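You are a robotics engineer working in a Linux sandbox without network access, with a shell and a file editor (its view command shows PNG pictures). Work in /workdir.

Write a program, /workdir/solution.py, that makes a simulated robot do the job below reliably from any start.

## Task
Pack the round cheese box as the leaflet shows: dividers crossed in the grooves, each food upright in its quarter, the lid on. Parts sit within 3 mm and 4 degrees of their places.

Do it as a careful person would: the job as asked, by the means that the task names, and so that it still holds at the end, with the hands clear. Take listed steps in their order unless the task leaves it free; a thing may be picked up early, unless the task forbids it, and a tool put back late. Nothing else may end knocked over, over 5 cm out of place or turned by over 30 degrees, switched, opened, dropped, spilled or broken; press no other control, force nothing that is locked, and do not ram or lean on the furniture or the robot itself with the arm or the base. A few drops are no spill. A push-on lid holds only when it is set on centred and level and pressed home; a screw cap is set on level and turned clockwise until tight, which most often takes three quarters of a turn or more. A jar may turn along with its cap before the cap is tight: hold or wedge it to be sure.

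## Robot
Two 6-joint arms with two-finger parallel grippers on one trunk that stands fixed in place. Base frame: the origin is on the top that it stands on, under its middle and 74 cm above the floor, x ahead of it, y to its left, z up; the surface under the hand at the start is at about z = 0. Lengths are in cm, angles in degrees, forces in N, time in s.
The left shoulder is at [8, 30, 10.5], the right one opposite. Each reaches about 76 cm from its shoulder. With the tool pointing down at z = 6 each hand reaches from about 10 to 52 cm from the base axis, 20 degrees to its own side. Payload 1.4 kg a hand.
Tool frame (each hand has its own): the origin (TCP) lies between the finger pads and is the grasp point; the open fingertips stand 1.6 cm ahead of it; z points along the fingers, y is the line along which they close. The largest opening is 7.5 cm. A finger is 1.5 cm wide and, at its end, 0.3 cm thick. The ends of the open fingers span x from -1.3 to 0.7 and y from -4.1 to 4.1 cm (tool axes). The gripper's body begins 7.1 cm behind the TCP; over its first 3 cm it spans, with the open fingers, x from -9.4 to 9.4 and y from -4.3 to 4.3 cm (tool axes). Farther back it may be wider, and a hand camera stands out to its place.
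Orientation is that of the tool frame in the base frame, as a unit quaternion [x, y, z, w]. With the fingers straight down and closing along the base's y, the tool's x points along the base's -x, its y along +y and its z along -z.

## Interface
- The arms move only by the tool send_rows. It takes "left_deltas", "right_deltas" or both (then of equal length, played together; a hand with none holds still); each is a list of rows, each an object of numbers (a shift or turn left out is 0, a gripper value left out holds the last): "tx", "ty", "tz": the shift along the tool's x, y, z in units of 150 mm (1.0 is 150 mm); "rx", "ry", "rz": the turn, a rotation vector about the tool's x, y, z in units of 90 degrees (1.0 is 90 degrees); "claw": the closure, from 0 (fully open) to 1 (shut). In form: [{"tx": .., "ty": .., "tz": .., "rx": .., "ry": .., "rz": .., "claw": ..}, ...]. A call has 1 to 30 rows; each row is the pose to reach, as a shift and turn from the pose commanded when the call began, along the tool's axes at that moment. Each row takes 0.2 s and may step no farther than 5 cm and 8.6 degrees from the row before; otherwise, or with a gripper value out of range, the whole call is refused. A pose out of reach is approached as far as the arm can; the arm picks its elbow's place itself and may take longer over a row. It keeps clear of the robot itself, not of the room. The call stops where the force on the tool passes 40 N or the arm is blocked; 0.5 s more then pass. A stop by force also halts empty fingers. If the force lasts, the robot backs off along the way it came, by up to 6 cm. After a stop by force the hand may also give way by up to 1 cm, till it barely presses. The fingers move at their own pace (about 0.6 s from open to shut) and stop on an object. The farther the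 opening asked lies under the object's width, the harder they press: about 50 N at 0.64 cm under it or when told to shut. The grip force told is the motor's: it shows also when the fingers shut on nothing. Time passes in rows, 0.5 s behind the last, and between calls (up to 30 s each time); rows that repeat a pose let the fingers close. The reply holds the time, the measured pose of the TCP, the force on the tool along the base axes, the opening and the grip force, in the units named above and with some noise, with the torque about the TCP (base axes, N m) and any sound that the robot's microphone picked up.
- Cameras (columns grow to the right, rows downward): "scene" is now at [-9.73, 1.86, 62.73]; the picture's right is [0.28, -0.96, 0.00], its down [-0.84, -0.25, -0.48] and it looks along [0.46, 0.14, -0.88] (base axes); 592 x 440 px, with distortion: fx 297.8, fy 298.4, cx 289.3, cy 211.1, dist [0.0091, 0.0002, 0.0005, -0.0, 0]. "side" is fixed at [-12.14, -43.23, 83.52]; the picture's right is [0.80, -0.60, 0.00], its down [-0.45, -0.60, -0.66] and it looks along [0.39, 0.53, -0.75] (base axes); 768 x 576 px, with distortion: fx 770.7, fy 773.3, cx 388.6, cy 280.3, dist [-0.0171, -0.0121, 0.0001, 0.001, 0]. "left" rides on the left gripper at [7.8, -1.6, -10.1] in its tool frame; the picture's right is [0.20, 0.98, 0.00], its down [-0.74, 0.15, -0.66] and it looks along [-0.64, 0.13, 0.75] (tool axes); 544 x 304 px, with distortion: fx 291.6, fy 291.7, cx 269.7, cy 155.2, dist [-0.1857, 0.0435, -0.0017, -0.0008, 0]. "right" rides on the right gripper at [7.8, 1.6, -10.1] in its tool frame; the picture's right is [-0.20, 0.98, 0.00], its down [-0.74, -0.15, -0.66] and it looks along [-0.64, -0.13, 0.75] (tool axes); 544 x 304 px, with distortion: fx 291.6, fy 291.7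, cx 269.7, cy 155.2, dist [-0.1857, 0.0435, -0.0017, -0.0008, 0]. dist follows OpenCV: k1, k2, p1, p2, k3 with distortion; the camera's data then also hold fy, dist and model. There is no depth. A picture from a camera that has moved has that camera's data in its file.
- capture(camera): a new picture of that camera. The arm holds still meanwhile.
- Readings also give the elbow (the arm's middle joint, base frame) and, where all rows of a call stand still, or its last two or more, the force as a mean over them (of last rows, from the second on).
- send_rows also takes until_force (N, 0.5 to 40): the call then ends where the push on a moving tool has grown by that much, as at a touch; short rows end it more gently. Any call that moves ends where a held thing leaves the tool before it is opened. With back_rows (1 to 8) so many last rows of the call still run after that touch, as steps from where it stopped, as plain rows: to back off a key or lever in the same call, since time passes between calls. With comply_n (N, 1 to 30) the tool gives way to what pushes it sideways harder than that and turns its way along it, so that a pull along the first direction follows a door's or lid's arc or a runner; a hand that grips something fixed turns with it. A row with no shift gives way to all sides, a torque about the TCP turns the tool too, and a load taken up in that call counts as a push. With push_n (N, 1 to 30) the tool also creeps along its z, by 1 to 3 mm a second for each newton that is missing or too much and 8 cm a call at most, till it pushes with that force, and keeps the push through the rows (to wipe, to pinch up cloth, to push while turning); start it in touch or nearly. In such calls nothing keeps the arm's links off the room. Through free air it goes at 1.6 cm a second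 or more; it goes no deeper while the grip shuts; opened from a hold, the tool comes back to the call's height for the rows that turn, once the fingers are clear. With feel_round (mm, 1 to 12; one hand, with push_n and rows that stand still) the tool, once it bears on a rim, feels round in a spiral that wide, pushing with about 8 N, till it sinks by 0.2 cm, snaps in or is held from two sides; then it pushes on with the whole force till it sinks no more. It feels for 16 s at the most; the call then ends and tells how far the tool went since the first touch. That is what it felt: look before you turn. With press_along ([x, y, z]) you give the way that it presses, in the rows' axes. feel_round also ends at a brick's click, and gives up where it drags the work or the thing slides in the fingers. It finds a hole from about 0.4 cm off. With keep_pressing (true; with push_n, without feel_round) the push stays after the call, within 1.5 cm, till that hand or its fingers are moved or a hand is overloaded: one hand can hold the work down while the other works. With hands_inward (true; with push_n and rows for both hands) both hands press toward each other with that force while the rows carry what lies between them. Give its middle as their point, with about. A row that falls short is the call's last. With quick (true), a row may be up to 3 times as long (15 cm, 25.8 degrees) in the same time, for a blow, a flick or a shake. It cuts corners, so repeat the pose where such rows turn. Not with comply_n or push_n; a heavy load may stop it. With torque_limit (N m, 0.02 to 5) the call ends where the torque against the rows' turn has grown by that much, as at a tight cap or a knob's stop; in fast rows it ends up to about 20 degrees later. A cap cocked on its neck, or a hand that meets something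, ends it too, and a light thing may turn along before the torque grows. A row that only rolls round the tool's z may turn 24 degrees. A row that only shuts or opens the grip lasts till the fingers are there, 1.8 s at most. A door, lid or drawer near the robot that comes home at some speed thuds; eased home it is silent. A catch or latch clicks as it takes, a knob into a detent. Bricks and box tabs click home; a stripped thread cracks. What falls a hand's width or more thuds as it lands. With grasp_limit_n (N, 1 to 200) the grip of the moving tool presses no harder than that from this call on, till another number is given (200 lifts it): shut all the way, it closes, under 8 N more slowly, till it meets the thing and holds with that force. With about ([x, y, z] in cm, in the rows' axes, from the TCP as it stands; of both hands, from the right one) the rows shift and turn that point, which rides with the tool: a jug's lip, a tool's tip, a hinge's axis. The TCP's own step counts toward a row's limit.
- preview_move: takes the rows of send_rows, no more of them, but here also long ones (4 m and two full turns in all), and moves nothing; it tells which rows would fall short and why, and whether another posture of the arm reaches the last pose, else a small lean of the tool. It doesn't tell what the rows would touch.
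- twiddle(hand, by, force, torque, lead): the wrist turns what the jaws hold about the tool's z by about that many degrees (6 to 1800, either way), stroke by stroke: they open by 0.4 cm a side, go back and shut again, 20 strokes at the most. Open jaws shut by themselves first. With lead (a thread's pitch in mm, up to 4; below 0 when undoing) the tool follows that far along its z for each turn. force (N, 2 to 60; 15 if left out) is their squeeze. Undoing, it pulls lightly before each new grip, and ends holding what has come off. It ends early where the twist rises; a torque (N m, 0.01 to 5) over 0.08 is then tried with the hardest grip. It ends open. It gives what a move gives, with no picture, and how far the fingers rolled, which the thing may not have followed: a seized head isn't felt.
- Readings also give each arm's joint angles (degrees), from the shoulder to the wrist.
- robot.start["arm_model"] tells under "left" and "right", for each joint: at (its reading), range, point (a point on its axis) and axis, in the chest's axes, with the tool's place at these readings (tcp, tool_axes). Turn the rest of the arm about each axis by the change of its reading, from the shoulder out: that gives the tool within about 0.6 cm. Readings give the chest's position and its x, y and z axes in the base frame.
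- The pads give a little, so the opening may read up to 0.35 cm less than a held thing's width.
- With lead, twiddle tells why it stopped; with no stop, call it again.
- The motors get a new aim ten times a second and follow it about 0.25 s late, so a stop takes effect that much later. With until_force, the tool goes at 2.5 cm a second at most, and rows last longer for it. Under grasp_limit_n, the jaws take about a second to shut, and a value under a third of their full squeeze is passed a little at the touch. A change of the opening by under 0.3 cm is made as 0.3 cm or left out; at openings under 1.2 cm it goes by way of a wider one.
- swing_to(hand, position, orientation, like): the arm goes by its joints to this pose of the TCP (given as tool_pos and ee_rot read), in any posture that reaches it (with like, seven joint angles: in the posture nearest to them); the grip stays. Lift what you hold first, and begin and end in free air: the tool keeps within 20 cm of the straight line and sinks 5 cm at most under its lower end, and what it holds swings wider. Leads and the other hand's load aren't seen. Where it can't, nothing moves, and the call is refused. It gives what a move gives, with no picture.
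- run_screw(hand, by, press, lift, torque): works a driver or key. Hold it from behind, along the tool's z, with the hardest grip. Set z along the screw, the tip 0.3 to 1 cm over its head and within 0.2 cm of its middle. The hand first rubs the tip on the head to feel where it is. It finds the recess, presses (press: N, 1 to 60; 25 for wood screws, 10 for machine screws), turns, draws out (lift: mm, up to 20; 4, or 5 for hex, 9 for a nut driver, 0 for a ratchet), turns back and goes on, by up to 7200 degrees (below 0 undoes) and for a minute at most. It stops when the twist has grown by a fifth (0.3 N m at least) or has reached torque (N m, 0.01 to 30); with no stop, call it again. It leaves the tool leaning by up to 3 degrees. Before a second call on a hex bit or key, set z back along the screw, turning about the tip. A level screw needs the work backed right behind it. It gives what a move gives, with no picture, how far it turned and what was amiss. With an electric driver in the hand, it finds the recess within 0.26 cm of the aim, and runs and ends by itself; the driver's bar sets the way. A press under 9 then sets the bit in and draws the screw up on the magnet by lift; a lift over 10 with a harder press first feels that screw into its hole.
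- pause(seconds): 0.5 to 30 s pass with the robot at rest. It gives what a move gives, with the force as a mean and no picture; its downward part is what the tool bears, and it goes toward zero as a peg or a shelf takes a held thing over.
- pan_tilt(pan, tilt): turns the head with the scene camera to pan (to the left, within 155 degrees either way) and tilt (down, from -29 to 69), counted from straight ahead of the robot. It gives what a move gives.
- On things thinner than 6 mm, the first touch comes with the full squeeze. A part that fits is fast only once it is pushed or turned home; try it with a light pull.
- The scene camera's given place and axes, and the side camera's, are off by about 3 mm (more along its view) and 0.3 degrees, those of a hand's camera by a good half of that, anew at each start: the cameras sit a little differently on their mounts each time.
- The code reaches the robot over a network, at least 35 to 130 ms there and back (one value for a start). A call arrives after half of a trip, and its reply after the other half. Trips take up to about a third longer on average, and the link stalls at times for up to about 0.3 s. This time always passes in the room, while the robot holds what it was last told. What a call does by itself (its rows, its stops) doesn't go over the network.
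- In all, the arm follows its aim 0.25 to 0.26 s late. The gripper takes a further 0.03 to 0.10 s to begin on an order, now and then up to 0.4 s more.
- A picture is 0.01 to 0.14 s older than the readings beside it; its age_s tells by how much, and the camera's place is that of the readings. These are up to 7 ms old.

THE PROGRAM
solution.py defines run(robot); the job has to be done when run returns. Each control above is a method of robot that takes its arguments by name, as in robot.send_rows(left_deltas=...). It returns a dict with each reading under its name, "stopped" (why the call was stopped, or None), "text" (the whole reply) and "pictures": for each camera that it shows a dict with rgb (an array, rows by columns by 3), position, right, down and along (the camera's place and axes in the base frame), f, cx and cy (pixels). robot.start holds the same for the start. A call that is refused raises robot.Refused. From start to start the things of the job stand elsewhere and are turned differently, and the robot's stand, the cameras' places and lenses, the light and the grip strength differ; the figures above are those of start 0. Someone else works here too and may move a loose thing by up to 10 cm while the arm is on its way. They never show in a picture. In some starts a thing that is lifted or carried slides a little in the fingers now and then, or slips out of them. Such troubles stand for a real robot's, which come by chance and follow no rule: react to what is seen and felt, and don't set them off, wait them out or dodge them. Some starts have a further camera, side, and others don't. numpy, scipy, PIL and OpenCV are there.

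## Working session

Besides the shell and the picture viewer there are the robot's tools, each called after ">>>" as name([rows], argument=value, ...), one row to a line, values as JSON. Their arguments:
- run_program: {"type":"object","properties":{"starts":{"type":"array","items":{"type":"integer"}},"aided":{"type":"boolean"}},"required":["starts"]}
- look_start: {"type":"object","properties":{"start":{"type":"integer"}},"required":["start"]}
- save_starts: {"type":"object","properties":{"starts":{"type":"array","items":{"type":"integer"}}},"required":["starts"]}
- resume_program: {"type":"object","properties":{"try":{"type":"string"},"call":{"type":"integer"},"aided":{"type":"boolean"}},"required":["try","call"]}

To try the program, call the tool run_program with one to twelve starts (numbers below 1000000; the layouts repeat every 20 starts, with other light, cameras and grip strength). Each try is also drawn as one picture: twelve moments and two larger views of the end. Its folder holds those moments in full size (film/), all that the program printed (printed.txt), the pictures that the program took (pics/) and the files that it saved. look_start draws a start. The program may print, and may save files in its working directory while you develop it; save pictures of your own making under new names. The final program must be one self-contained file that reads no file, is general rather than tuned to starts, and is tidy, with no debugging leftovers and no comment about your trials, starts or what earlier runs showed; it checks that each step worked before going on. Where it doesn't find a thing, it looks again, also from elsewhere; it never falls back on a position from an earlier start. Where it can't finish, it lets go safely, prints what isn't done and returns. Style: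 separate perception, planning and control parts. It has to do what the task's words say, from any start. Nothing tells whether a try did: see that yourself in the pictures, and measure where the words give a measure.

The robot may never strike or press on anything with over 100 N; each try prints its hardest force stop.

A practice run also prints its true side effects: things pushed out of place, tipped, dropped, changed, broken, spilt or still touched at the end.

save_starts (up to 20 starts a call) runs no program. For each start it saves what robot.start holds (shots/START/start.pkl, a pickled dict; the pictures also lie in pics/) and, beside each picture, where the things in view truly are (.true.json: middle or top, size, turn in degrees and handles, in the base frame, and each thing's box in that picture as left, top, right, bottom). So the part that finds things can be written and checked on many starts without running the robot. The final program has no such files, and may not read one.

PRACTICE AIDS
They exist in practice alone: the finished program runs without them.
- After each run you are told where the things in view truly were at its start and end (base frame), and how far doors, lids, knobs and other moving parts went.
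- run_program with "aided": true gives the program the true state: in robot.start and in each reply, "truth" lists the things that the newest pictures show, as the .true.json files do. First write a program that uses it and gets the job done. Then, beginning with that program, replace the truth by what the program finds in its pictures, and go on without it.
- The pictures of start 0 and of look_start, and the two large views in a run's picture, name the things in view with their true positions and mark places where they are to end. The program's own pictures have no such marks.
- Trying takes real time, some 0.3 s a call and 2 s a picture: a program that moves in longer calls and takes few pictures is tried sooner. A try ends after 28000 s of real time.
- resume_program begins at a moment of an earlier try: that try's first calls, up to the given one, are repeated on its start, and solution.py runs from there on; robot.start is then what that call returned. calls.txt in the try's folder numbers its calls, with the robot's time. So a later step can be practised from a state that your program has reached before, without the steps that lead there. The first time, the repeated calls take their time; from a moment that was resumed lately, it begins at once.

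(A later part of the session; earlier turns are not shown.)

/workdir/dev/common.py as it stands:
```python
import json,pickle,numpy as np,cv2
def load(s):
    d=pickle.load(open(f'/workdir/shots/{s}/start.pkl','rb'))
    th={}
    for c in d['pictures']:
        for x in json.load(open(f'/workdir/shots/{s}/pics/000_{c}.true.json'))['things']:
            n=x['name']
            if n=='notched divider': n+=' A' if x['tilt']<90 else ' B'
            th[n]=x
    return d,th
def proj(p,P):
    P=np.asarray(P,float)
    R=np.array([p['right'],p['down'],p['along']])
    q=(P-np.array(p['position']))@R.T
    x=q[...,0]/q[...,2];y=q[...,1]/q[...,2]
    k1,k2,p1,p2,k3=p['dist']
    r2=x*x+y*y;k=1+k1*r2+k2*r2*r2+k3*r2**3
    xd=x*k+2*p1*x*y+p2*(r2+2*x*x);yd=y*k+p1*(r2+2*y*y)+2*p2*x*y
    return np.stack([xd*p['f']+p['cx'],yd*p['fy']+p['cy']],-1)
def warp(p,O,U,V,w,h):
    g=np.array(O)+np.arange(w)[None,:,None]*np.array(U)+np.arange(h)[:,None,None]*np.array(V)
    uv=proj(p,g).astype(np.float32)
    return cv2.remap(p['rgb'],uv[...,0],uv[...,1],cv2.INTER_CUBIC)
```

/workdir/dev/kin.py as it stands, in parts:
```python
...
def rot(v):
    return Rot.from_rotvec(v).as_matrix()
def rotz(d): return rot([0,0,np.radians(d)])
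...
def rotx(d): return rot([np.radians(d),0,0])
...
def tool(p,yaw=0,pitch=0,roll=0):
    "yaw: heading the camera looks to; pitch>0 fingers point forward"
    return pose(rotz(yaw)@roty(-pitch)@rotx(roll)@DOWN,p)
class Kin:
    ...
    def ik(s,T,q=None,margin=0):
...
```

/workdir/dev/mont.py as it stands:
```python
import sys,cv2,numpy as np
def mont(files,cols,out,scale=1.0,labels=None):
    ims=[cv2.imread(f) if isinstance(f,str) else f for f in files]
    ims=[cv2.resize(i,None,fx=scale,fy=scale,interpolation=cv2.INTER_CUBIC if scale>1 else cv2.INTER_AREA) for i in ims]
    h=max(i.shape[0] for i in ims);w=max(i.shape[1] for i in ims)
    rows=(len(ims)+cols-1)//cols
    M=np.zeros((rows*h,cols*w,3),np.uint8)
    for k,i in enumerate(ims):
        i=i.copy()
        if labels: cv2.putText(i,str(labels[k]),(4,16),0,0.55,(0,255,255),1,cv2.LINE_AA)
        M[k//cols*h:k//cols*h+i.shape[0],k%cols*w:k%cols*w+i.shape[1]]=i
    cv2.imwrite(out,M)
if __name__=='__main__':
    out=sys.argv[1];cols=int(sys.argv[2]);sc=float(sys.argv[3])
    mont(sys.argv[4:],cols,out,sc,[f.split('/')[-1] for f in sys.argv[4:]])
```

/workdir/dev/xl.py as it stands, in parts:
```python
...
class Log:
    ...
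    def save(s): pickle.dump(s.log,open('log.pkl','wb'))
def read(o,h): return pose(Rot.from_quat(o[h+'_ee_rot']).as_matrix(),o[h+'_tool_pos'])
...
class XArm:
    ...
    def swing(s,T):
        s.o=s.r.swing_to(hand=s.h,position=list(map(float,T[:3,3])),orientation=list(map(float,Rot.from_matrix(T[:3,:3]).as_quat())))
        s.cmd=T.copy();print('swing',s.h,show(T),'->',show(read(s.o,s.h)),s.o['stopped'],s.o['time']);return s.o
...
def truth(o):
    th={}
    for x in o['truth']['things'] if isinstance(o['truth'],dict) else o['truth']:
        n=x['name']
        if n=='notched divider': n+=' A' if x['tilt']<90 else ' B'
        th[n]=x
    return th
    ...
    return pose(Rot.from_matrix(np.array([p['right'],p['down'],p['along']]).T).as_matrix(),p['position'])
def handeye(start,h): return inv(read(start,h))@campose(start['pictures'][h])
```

>>> run_program(starts=[11], aided=true)

```text
start 11: the program ran to its end; ended at 34 s after 37 calls; force stops 0; side effects: none; picture: runs/003_start11/film.png
truly, at the start (base frame, cm): round cheese box middle [27.5, 17.1, 2.8], turned -94.0 degrees; notched divider middle [35.0, -10.9, 2.6], turned -88.0 degrees; notched divider middle [39.5, -10.7, 2.6], turned -88.0 degrees; waxed cheddar truckle middle [19.0, -16.6, 2.3], turned -88.0 degrees; cracker stack middle [18.6, -6.6, 2.5], turned -88.0 degrees; herb goat cheese middle [27.7, -16.2, 2.2], turned -88.0 degrees; fig chutney jar middle [27.3, -6.2, 2.6], turned -88.0 degrees; round box lid middle [28.0, 39.9, 2.4], turned -87.0 degrees; lid tray middle [28.0, 39.9, 0.6], turned -87.0 degrees; picnic cheese box leaflet middle [55.3, 16.1, 13.3], turned -86.0 degrees; picnic tray middle [28.3, -11.2, 1.0], turned -88.0 degrees
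truly, at the end (base frame, cm): round cheese box middle [27.5, 17.1, 2.8], turned -94.0 degrees; notched divider middle [35.0, -10.9, 2.6], turned -88.0 degrees; notched divider middle [39.5, -10.7, 2.6], turned -88.0 degrees; waxed cheddar truckle middle [19.0, -16.6, 2.3], turned -88.0 degrees; cracker stack middle [18.6, -6.6, 2.5], turned -88.0 degrees; herb goat cheese middle [27.7, -16.2, 2.2], turned -88.0 degrees; fig chutney jar middle [27.3, -6.2, 2.6], turned -88.0 degrees; round box lid middle [28.0, 39.9, 2.4], turned -87.0 degrees; picnic tray middle [28.3, -11.2, 1.0], turned -88.0 degrees; picnic cheese box leaflet middle [55.3, 16.1, 13.3], turned -86.0 degrees; lid tray middle [28.0, 39.9, 0.6], turned -87.0 degrees
swing left [48.02 31.48 15.91 | y-8.0 p27.0 r0.0] -> [48.00 31.37 15.74 | y-8.0 p26.5 r0.1] None 0.9
move left [48.12 30.09 15.91 | y-8.0 p27.0 r0.0] -> [48.05 30.10 15.77 | y-8.1 p26.5 r0.0] None 1.9 [-2.3, 0.5, -0.7] 7.5 0.1
move left [48.82 20.01 15.91 | y-8.0 p27.0 r0.0] -> [48.87 20.06 16.25 | y-8.2 p27.3 r-0.1] None 3.9 [0.6, 1.0, 0.6] 7.5 0.0
move left [48.92 18.62 15.91 | y-8.0 p27.0 r0.0] -> [48.95 18.66 16.22 | y-8.2 p27.3 r-0.1] None 4.9 [-8.4, 2.6, -5.2] 7.5 0.0
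move left [49.42 11.53 15.91 | y-8.0 p27.0 r0.0] -> [49.46 11.62 16.13 | y-8.2 p27.3 r-0.1] None 6.5 [-5.2, 3.6, -4.5] 7.5 0.1
move left [49.51 10.14 15.91 | y-8.0 p27.0 r0.0] -> [49.41 10.13 16.18 | y-8.2 p27.3 r-0.1] None 7.5 [-9.7, 4.5, -4.9] 7.5 0.1
skip 14.4
skip 14.4
swing left [28.00 2.00 10.00 | y0.0 p-0.0 r0.0] -> [28.20 1.89 9.93 | y0.0 p0.3 r-0.3] None 8.8
move left [28.00 2.00 10.00 | y0.0 p-0.0 r0.0] -> [28.09 1.90 9.92 | y-0.2 p0.2 r-0.2] None 10.4 [2.3, -2.7, 1.6] 7.5 0.0
move left [28.00 2.00 10.00 | y0.0 p-0.0 r0.0] -> [28.01 1.98 9.85 | y0.0 p-0.0 r0.0] None 12.4 [-0.4, 0.9, 0.3] 4.9 0.1
move left [28.00 2.00 10.00 | y0.0 p-0.0 r0.0] -> [28.00 1.98 9.85 | y-0.1 p-0.0 r0.0] None 14.4 [-0.2, 0.3, -1.6] 2.3 0.1
move left [28.00 2.00 10.00 | y0.0 p-0.0 r0.0] -> [27.99 1.97 9.86 | y-0.1 p-0.0 r0.0] None 16.4 [-1.7, 1.2, -0.2] 0.0 40.3
move left [28.00 2.00 10.00 | y0.0 p-0.0 r0.0] -> [28.01 1.98 9.87 | y-0.1 p0.1 r0.0] None 18.6 [-0.5, -0.2, 0.5] 4.86 0.2
swing right [26.00 -14.00 11.00 | y80.0 p42.0 r0.0] -> [26.20 -14.09 11.04 | y79.2 p41.4 r0.5] None 20.1
move left [28.00 4.00 11.00 | y0.0 p-0.0 r0.0] -> [28.15 3.78 10.85 | y-0.1 p0.1 r-0.1] None 21.1 [2.1, -3.6, 0.9] 4.86 0.1
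move left [28.00 4.00 11.00 | y45.0 p-0.0 r0.0] -> [27.99 3.96 10.91 | y44.4 p0.0 r0.4] None 23.6 [1.6, -2.2, 1.0] 4.86 0.2
move left [28.00 4.00 11.00 | y-45.0 p-0.0 r0.0] -> [27.93 4.11 10.99 | y-44.4 p0.3 r-0.0] None 27.8 [-0.4, 1.5, -1.6] 4.86 0.1
move left [28.00 4.00 11.00 | y-90.0 p-0.0 r0.0] -> [28.12 4.09 10.80 | y-89.4 p-0.2 r-0.2] None 30.5 [3.3, -5.7, 2.1] 4.86 0.0
move left [28.00 4.00 11.00 | y-90.0 p-0.0 r0.0] -> [28.05 4.07 10.81 | y-89.8 p-0.2 r-0.3] None 32.5 [1.3, -1.1, 1.4] 7.47 0.1
swing right [30.00 -30.00 12.00 | y0.0 p-0.0 r0.0] -> [29.86 -29.83 12.01 | y0.5 p0.1 r0.2] None 33.6
```

```bash
cd /workdir; ls runs/003_start11/pics/*.png | tr '\n' ' ' | sed 's#runs/003_start11/pics/##g'; python3 - <<'E'
import sys,glob;sys.path.insert(0,'dev')
from mont import *
P='runs/003_start11/pics/'
f=sorted(glob.glob(P+'*_left.png'))[1:];g=sorted(glob.glob(P+'*_right.png'))[1:];s=sorted(glob.glob(P+'*_side.png'))[1:]
ss=[cv2.resize(cv2.imread(x)[150:380,260:670],(544,304)) for x in s]
mont([f[2],f[4],f[7],f[9]]+g+ss,4,'dev/m0.png',0.9,[x[-12:] for x in [f[2],f[4],f[7],f[9]]+g+s])
E
```

```text
000_left.png 000_right.png 000_scene.png 000_side.png 002_left.png 004_left.png 006_left.png 008_left.png 011_left.png 013_left.png 017_left.png 019_left.png 021_left.png 024_left.png 028_right.png 029_side.png 032_right.png 033_side.png 035_right.png 036_side.png 039_right.png 040_side.png 
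```

View /workdir/dev/m0.png

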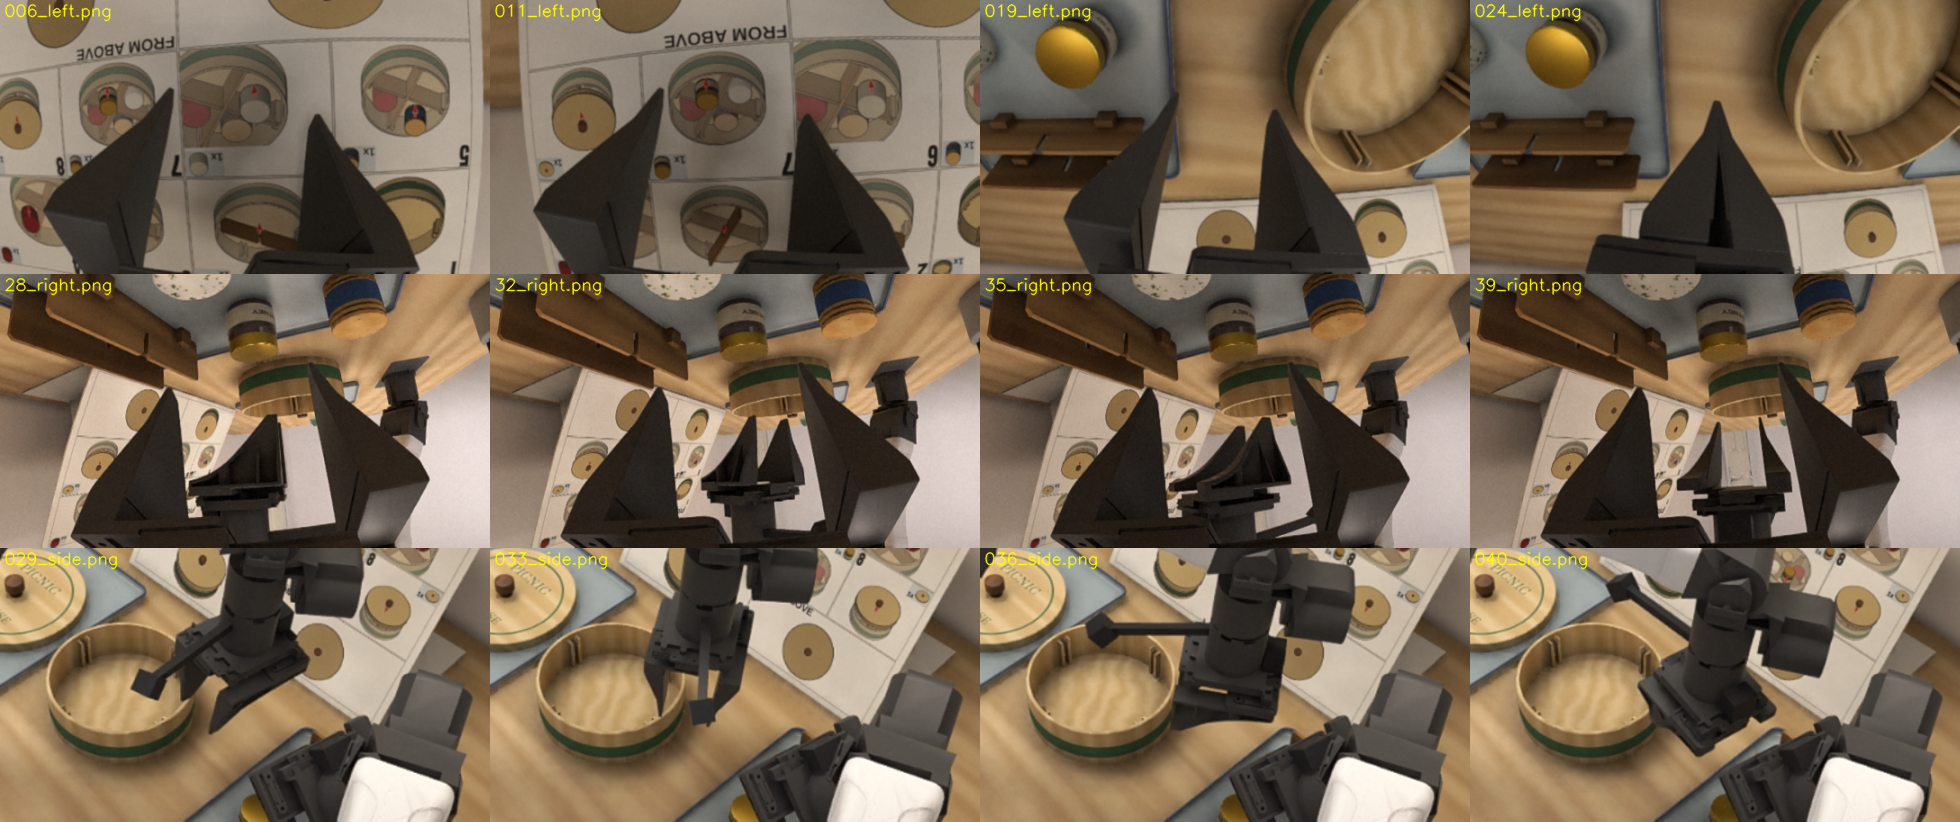

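```bash
cd /workdir/dev; cat >> common.py <<'E'
def logpics(run):
    "list of (picture dict, camera name, last reading dict, truth)"
    l=pickle.load(open(f'/workdir/runs/{run}/log.pkl','rb'));out=[];last=l[0][2]
    for n,k,o in l[1:]:
        if 'time' in o: last=o
        if n=='capture':
            for c,p in o['pictures'].items(): out.append((p,c,last,o.get('truth')))
    return l[0][2],out
def grid(im,x0,y0,k,step=1):
    im=np.ascontiguousarray(im)
    for x in range(int(np.ceil(x0)),int(x0+im.shape[1]*k)+1,step):
        c=int(round((x-x0)/k));o=im.copy();cv2.line(o,(c,0),(c,im.shape[0]),(0,255,255),1);im=cv2.addWeighted(o,.6 if x==0 else .25,im,.4 if x==0 else .75,0);cv2.putText(im,str(x),(c+2,12),0,.4,(0,255,0),1)
    for y in range(int(np.ceil(y0)),int(y0+im.shape[0]*k)+1,step):
        c=int(round((y-y0)/k));o=im.copy();cv2.line(o,(0,c),(im.shape[1],c),(0,255,255),1);im=cv2.addWeighted(o,.6 if y==0 else .25,im,.4 if y==0 else .75,0);cv2.putText(im,str(y),(2,c-2),0,.4,(0,255,0),1)
    return im
E
cat > g1.py <<'E'
from common import *
from kin import *
from xl import *
import xl,kin
xl.__dict__.update(kin.__dict__)
from mont import mont
st,P=logpics('003_start11')
R=[x for x in P if x[1]=='right']
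k=0.03
def gam(i): return (255*(i/255.)**0.6).astype(np.uint8)[...,::-1]
T=read(R[0][2],'left');a=warp(R[0][0],(T@[-12,-2.45,-13,1])[:3],T[:3,0]*k,T[:3,2]*k,int(20/k),int(17/k))
T=read(R[3][2],'left');b=warp(R[3][0],(T@[-0.3,-10,-13,1])[:3],T[:3,1]*k,T[:3,2]*k,int(20/k),int(17/k))
L=[x for x in P if x[1]=='left']
T=read(L[8][2],'left');k2=0.025;c=warp(L[8][0],(T@[0.7,-8,-10,1])[:3],T[:3,1]*k2,T[:3,2]*k2,int(16/k2),int(13/k2))
mont([grid(gam(a),-12,-13,k),grid(gam(b),-10,-13,k),grid(gam(c),-8,-10,k2)],3,'m0.png')
for h in ('left','right'):
  for s in (0,1,2): print(h,np.round(handeye(load(s)[0],h)[:3].ravel(),3))
E
python3 g1.py
```

```text
left [  0.204  -0.739  -0.642   7.753   0.979   0.154   0.134  -1.611   0.
  -0.656   0.755 -10.046]
left [  0.204  -0.739  -0.643   7.747   0.979   0.154   0.134  -1.621  -0.
  -0.656   0.754 -10.057]
left [ 2.0400e-01 -7.3800e-01 -6.4300e-01  7.7790e+00  9.7900e-01  1.5300e-01
  1.3600e-01 -1.6160e+00 -2.0000e-03 -6.5700e-01  7.5400e-01 -1.0057e+01]
right [ -0.202  -0.738  -0.644   7.796   0.979  -0.152  -0.132   1.621  -0.
  -0.657   0.754 -10.124]
right [-2.0300e-01 -7.3900e-01 -6.4200e-01  7.8100e+00  9.7900e-01 -1.5300e-01
 -1.3400e-01  1.6260e+00  1.0000e-03 -6.5600e-01  7.5500e-01 -1.0164e+01]
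right [ -0.203  -0.739  -0.642   7.745   0.979  -0.153  -0.134   1.601   0.
  -0.656   0.755 -10.133]
```

View /workdir/dev/m0.png

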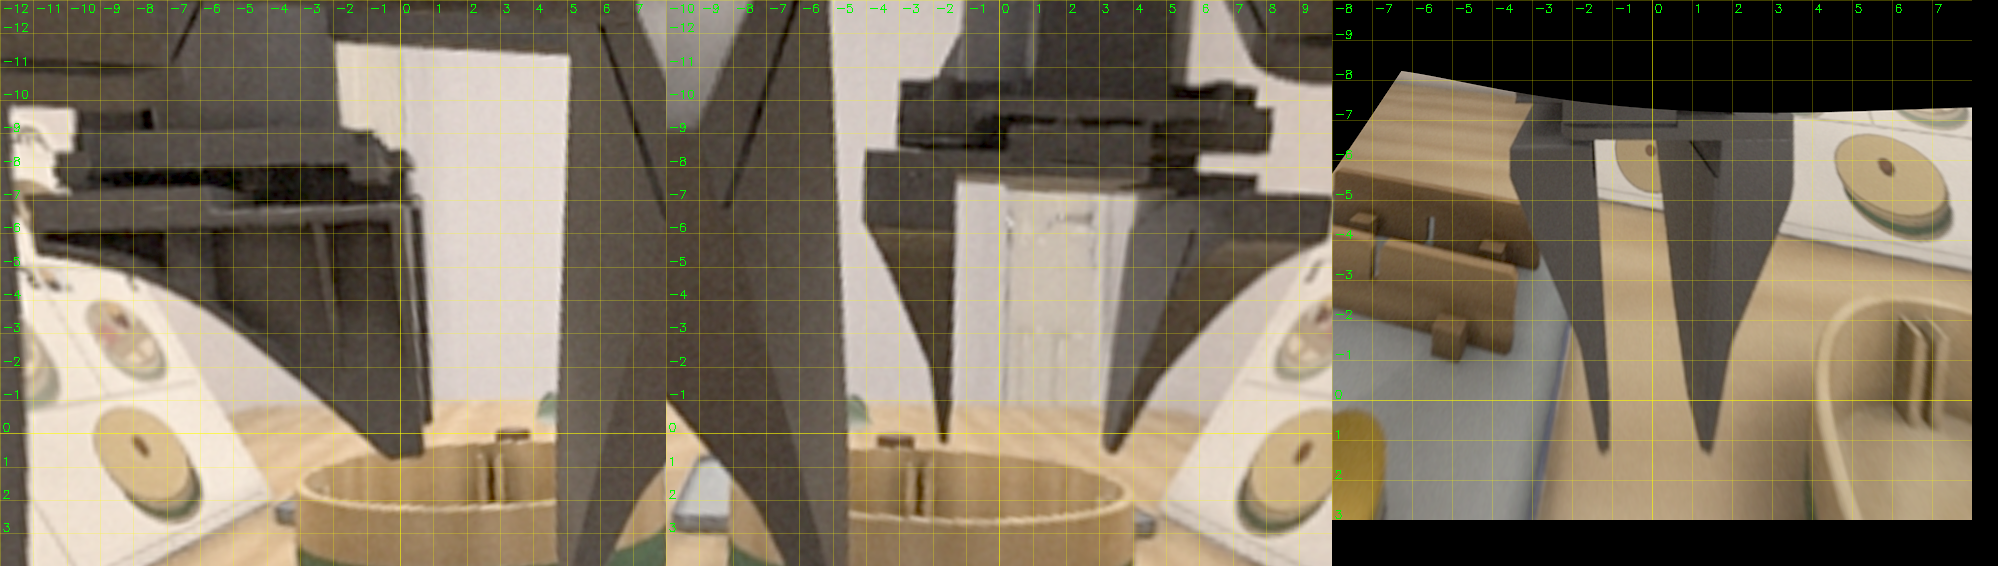

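```bash
cd /workdir/dev
cat > l1.py <<'E'
from common import *
from kin import *
from mont import mont
st,P=logpics('003_start11')
L=[x for x in P if x[1]=='left']
# undistort + rough rectification, then refine with the panel grid corners
lf=[t for t in st['truth'] if 'leaflet' in t['name']][0];a=np.radians(lf['yaw'])
u=np.array([np.cos(a),np.sin(a),0]);n=np.array([-u[1],u[0],0])
c=np.array(lf['centre']);c[2]=0
bot=c-n*9.65;top=c+n*5.0+[0,0,26.5];v=(bot-top)/np.linalg.norm(bot-top)
k=0.0125
def gam(i): return np.clip(i*1.9,0,255).astype(np.uint8)[...,::-1]
a=warp(L[2][0],top+u*-11+v*10.5,u*k,v*k,int(12.5/k),int(11/k))
b=warp(L[4][0],top+u*-1+v*10.5,u*k,v*k,int(12.5/k),int(11/k))
cv2.imwrite('p6.png',gam(a));cv2.imwrite('p7.png',gam(b))
mont([gam(a),gam(b)],2,'m0.png')
E
python3 l1.py
```

```text
(no output)
```

View /workdir/dev/m0.png

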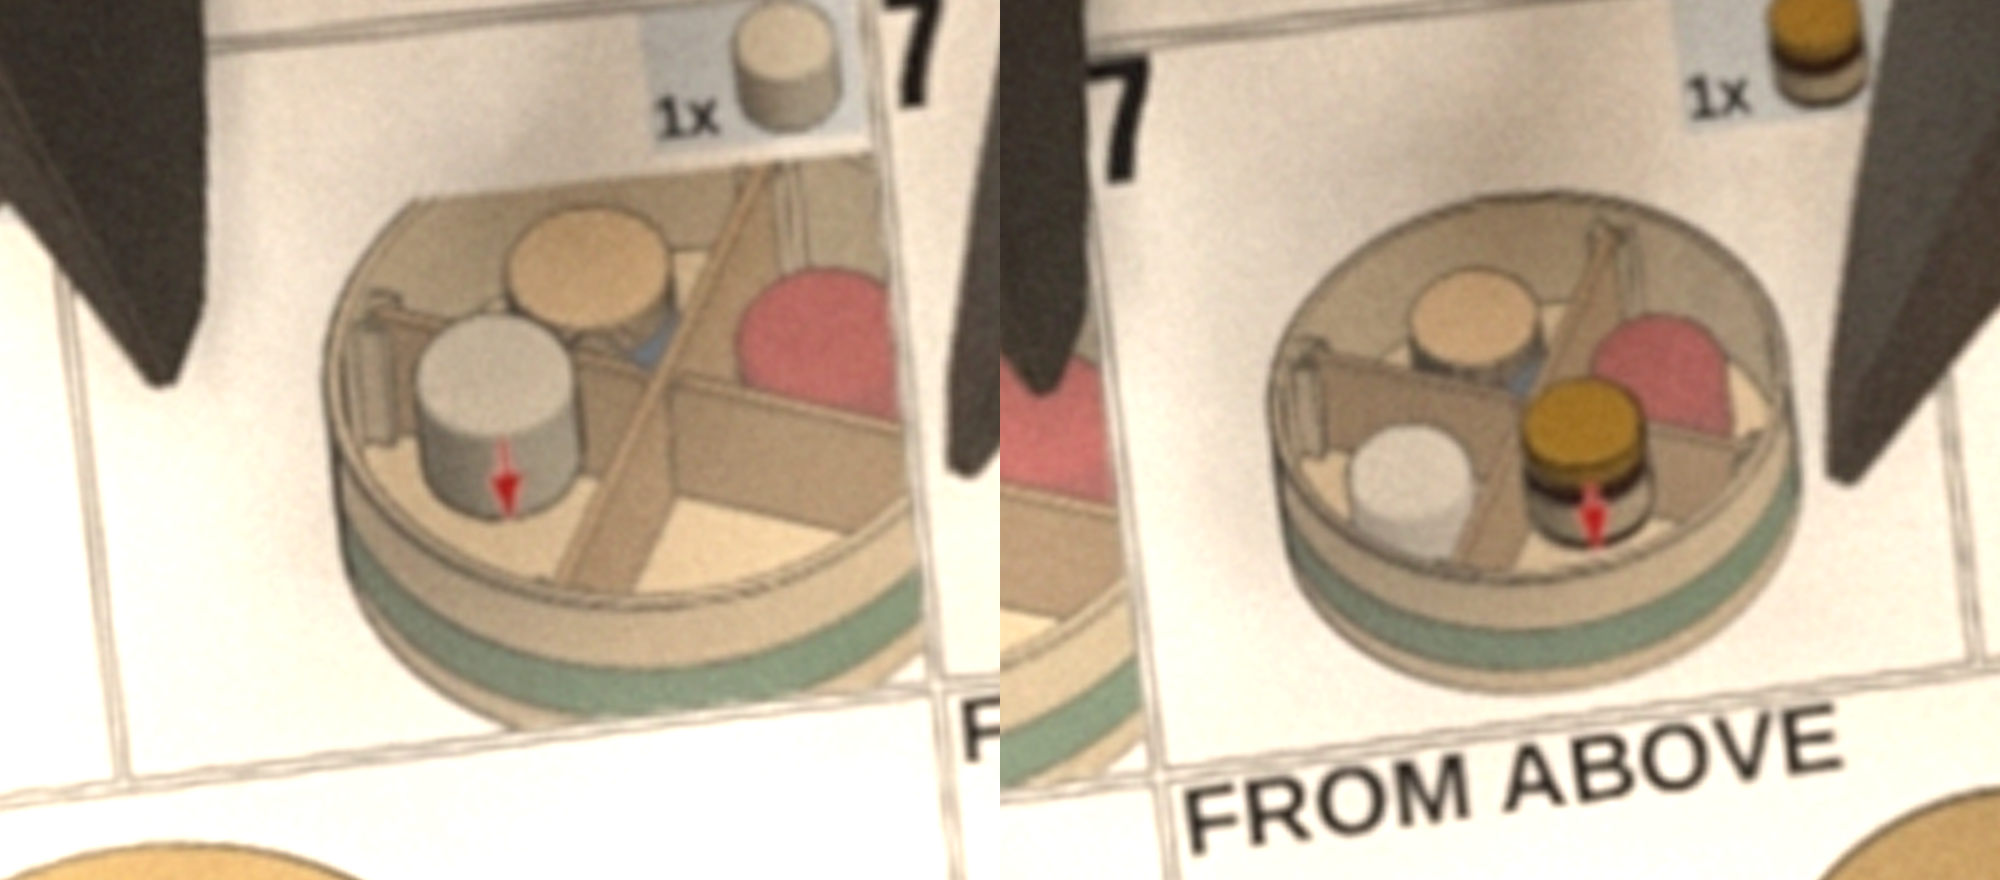

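```bash
cd /workdir/dev; cat > l2.py <<'E'
from common import *
from kin import *
from mont import mont
from scipy.optimize import least_squares
from scipy.ndimage import map_coordinates as mc, gaussian_filter as gf
def circ(c,r,z,a0=0,a1=360,n=60):
    a=np.radians(np.linspace(a0,a1,n));return np.c_[c[0]+r*np.cos(a),c[1]+r*np.sin(a),np.full(n,z)]
def line(a,b,n=20): return np.linspace(a,b,n)
out=[]
for name,pts,foods in (('p7.png',[((-8.2,0,4.8),(303,357)),((0,8.2,4.8),(607,237)),((0,0,5.6),(530,378)),((8.2,0,4.8),(762,452)),((-8.7*.39*-1,-8.7*.92,0),(560,692)),((8.7*.39,-8.7*.92,5.6),(548,586)),((-8.7*.39,8.7*.92,5.6),(525,190)),((-8.0,-3.4,5.6),(268,415)),((8.0,3.4,5.6),(795,362))],
     [((-3.3,3.3),2.15,4.5,0,360),((-3.3,-3.3),2.1,4.0,10,220),((3.3,3.3),2.2,4.0,30,200)]),
   ('p6.png',[((-8.2,0,4.8),(372,315)),((0,8.2,4.8),(768,168)),((0,0,4.8),(658,380)),((0,0,0.4),(668,488)),((8.7*.39,-8.7*.92,5.6),(680,608)),((-8.0,-3.4,5.6),(322,380)),((-8.0,-3.4,0),(345,560))],
     [((-3.3,3.3),2.15,4.5,-60,200),((3.3,3.3),2.2,4.0,100,200)])):
    im=cv2.imread(name);g=gf(im.astype(float).mean(2),2.0)
    def pr(p,X):
        R=rot(p[:3]);q=X@R.T+[p[3],p[4],p[5]]
        x=q[:,:2]/q[:,2:]*p[5]*p[6]
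        x=np.c_[x[:,0]*(1+p[7])+p[8]*x[:,1],x[:,1]]
        return x/(1+x@p[9:11]*1e-3)[:,None]+500
    R0=rotx(135)@rotz(-23);p0=np.r_[Rot.from_matrix(R0).as_rotvec(),1,0,60,30,0,0,0,0]
    X=np.array([a for a,b in pts]);U=np.array([b for a,b in pts])
    pri=lambda p:np.r_[(p[5]-60)/10,p[7]/.03,p[8]/.03,p[9:11]/.08]
    p=least_squares(lambda p:np.r_[(pr(p,X)-U).ravel()/8,pri(p)],p0).x
    p=np.r_[p,np.ravel([f[0] for f in foods])]
    def curves(p):
        if name=='p7.png': C=[circ((0,0),8.7,5.6,30,195),circ((0,0),8.5,5.6,210,370),circ((0,0),8.7,0,225,360),line((-7,0.2,4.8),(-1,0.2,4.8)),line((0,1.5,4.8),(0,7,4.8)),line((0,-6.5,4.8),(0,-1,4.8)),line((5,0,4.8),(7,0,4.8))]
        else: C=[circ((0,0),8.7,5.6,165,200,20),circ((0,0),8.5,5.6,215,335),circ((0,0),8.7,0,225,260,20),line((1,0,4.8),(7,0,4.8)),line((0,1.5,4.8),(0,7,4.8)),line((0,-7,4.8),(0,-1,4.8)),line((1,-.2,.4),(5,-.2,.4)),line((.2,-1,.4),(.2,-4,.4))]
        return C+[circ(p[11+2*i:13+2*i],f[1],f[2],f[3],f[4],40) for i,f in enumerate(foods)]
    for rng in (16,12,10,7,7,5):
        uv=[pr(p,c) for c in curves(p)];t=np.vstack([np.gradient(u,axis=0) for u in uv]);uv=np.vstack(uv)
        n=np.c_[-t[:,1],t[:,0]];n/=np.linalg.norm(n,axis=1)[:,None]
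        s=np.arange(-rng,rng+.1,.5);S=uv[:,None]+s[None,:,None]*n[:,None]
        f=lambda d:mc(g,[(S+d*n[:,None])[...,1],(S+d*n[:,None])[...,0]],order=1)
        tg=uv+s[np.argmax(f(6)+f(-6)-2*f(0),1)][:,None]*n
        p=least_squares(lambda p:np.r_[((pr(p,np.vstack(curves(p)))-tg)*n).sum(1)/2,pri(p)],p,loss='cauchy').x
    print(name,np.round(p,2))
    for c in curves(p):
        for q in pr(p,c): cv2.circle(im,tuple(np.round(q).astype(int)),2,(255,0,0),-1)
    out.append(im[150:750,250:950])
mont(out,2,'m0.png')
E
python3 l2.py
```

```text
p7.png [ 2.4700e+00  3.7000e-01 -2.4000e-01  1.2200e+00 -7.1000e-01  1.9038e+02
  2.9050e+01  3.0000e-02 -2.0000e-02 -3.0000e-02 -1.6000e-01 -3.0100e+00
  3.0600e+00 -2.9500e+00 -3.5400e+00  3.5300e+00  2.9500e+00]
p6.png [ 2.4100e+00  4.0000e-01 -3.0000e-01  4.4900e+00 -1.2000e-01  2.7725e+02
  3.8420e+01 -3.0000e-02 -0.0000e+00 -1.5000e-01  3.0000e-02 -3.0500e+00
  2.9900e+00  3.4200e+00  2.7800e+00]
```

View /workdir/dev/m0.png

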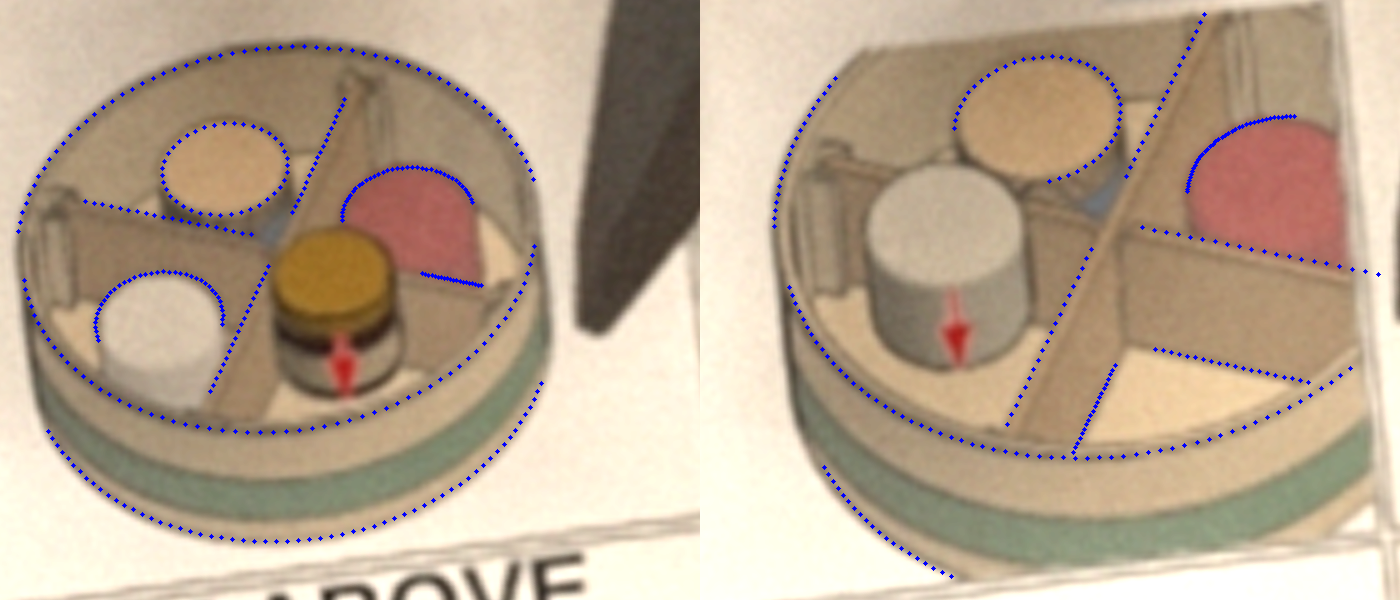

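```bash
cd /workdir/dev; sed -i 's/circ((0,0),8.5,5.6,210,370)/circ((0,0),8.7,5.6,215,360)/; s/circ((0,0),8.5,5.6,215,335)/circ((0,0),8.7,5.6,215,335)/; s/line((0,1.5,4.8),(0,7,4.8))/line((-.2,1.5,4.8),(-.2,7,4.8))/g; s/line((0,-6.5,4.8),(0,-1,4.8))/line((-.2,-6.5,4.8),(-.2,-1,4.8))/; s/line((0,-7,4.8),(0,-1,4.8))/line((-.2,-7,4.8),(-.2,-1,4.8))/; s/line((5,0,4.8),(7,0,4.8))/line((5,.2,4.8),(7,.2,4.8))/; s/line((1,0,4.8),(7,0,4.8))/line((1,.2,4.8),(7,.2,4.8))/; s/print(name,np.round(p,2))/print(name,np.round(p[11:],2),p[5])/' l2.py; python3 l2.py
cat > x3.py <<'E'
def run(robot):
    r=Log(robot)
    try:
        L=XArm(r,'left');R=XArm(r,'right')
        th=truth(robot.start)
        b=np.array(th['round cheese box']['centre']);b[2]=0
        r.capture(camera='scene')
        rng=np.random.default_rng(1)
        def views(A,h,specs,c):
            H=handeye(robot.start,h)
            for yaw,pitch,roll,dist in specs:
                T=tool([0,0,0],yaw,pitch,roll);C=T@H
                d=C[:3,:3]@[0,-0.22,1];d/=np.linalg.norm(d)
                T[:3,3]=c+[0,0,3]-d*dist-C[:3,3]
                if T[2,3]<9.5: T[:3,3]-=d*(9.5-T[2,3])/-d[2]
                if A.K.ik(T,margin=2)[1]>0.05: print('skip',h,yaw,pitch,roll);continue
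                A.swing(T);r.capture(camera=h)
        views(L,'left',[(-30,0,0,22),(0,0,0,20),(30,0,0,22),(60,0,0,20),(60,-20,0,20),(60,20,0,22),(0,20,0,22),(0,15,20,22),(0,15,-20,22),(-30,25,0,28),(-60,10,0,22),(-90,0,0,20),(-90,20,0,22),(-120,0,0,20),(-120,-20,0,20),(-120,20,0,22),(-60,0,0,22),(-30,0,0,22)],b)
        L.swing(tool([28,42,12],0,0));r.capture(camera='left')
        R.swing(tool([28,-12,13],30,15))
        views(R,'right',[(60,20,0,24),(60,30,0,30),(90,15,0,24),(90,30,0,24),(120,15,0,24),(150,0,0,22),(30,20,0,24),(0,20,0,24),(0,30,0,24),(60,20,20,24),(60,20,-20,24),(60,20,0,24)],b)
        c=np.array(th['picnic tray']['centre']);c[2]=0
        views(R,'right',[(60,0,0,25),(90,0,0,25),(90,20,0,25),(30,0,0,25),(0,10,0,25),(-40,10,0,25),(-80,0,0,25)],c)
        R.swing(tool([28,-36,12],0,0))
        r.capture(camera='scene')
    finally: r.save()
E
cat kin.py xl.py x3.py > ../solution.py
```

```text
p7.png [-3.26  3.26 -3.17 -3.4   3.32  3.19] 635.136228750134
p6.png [-3.22  3.14  3.29  3.08] 1012.4616267519392
```

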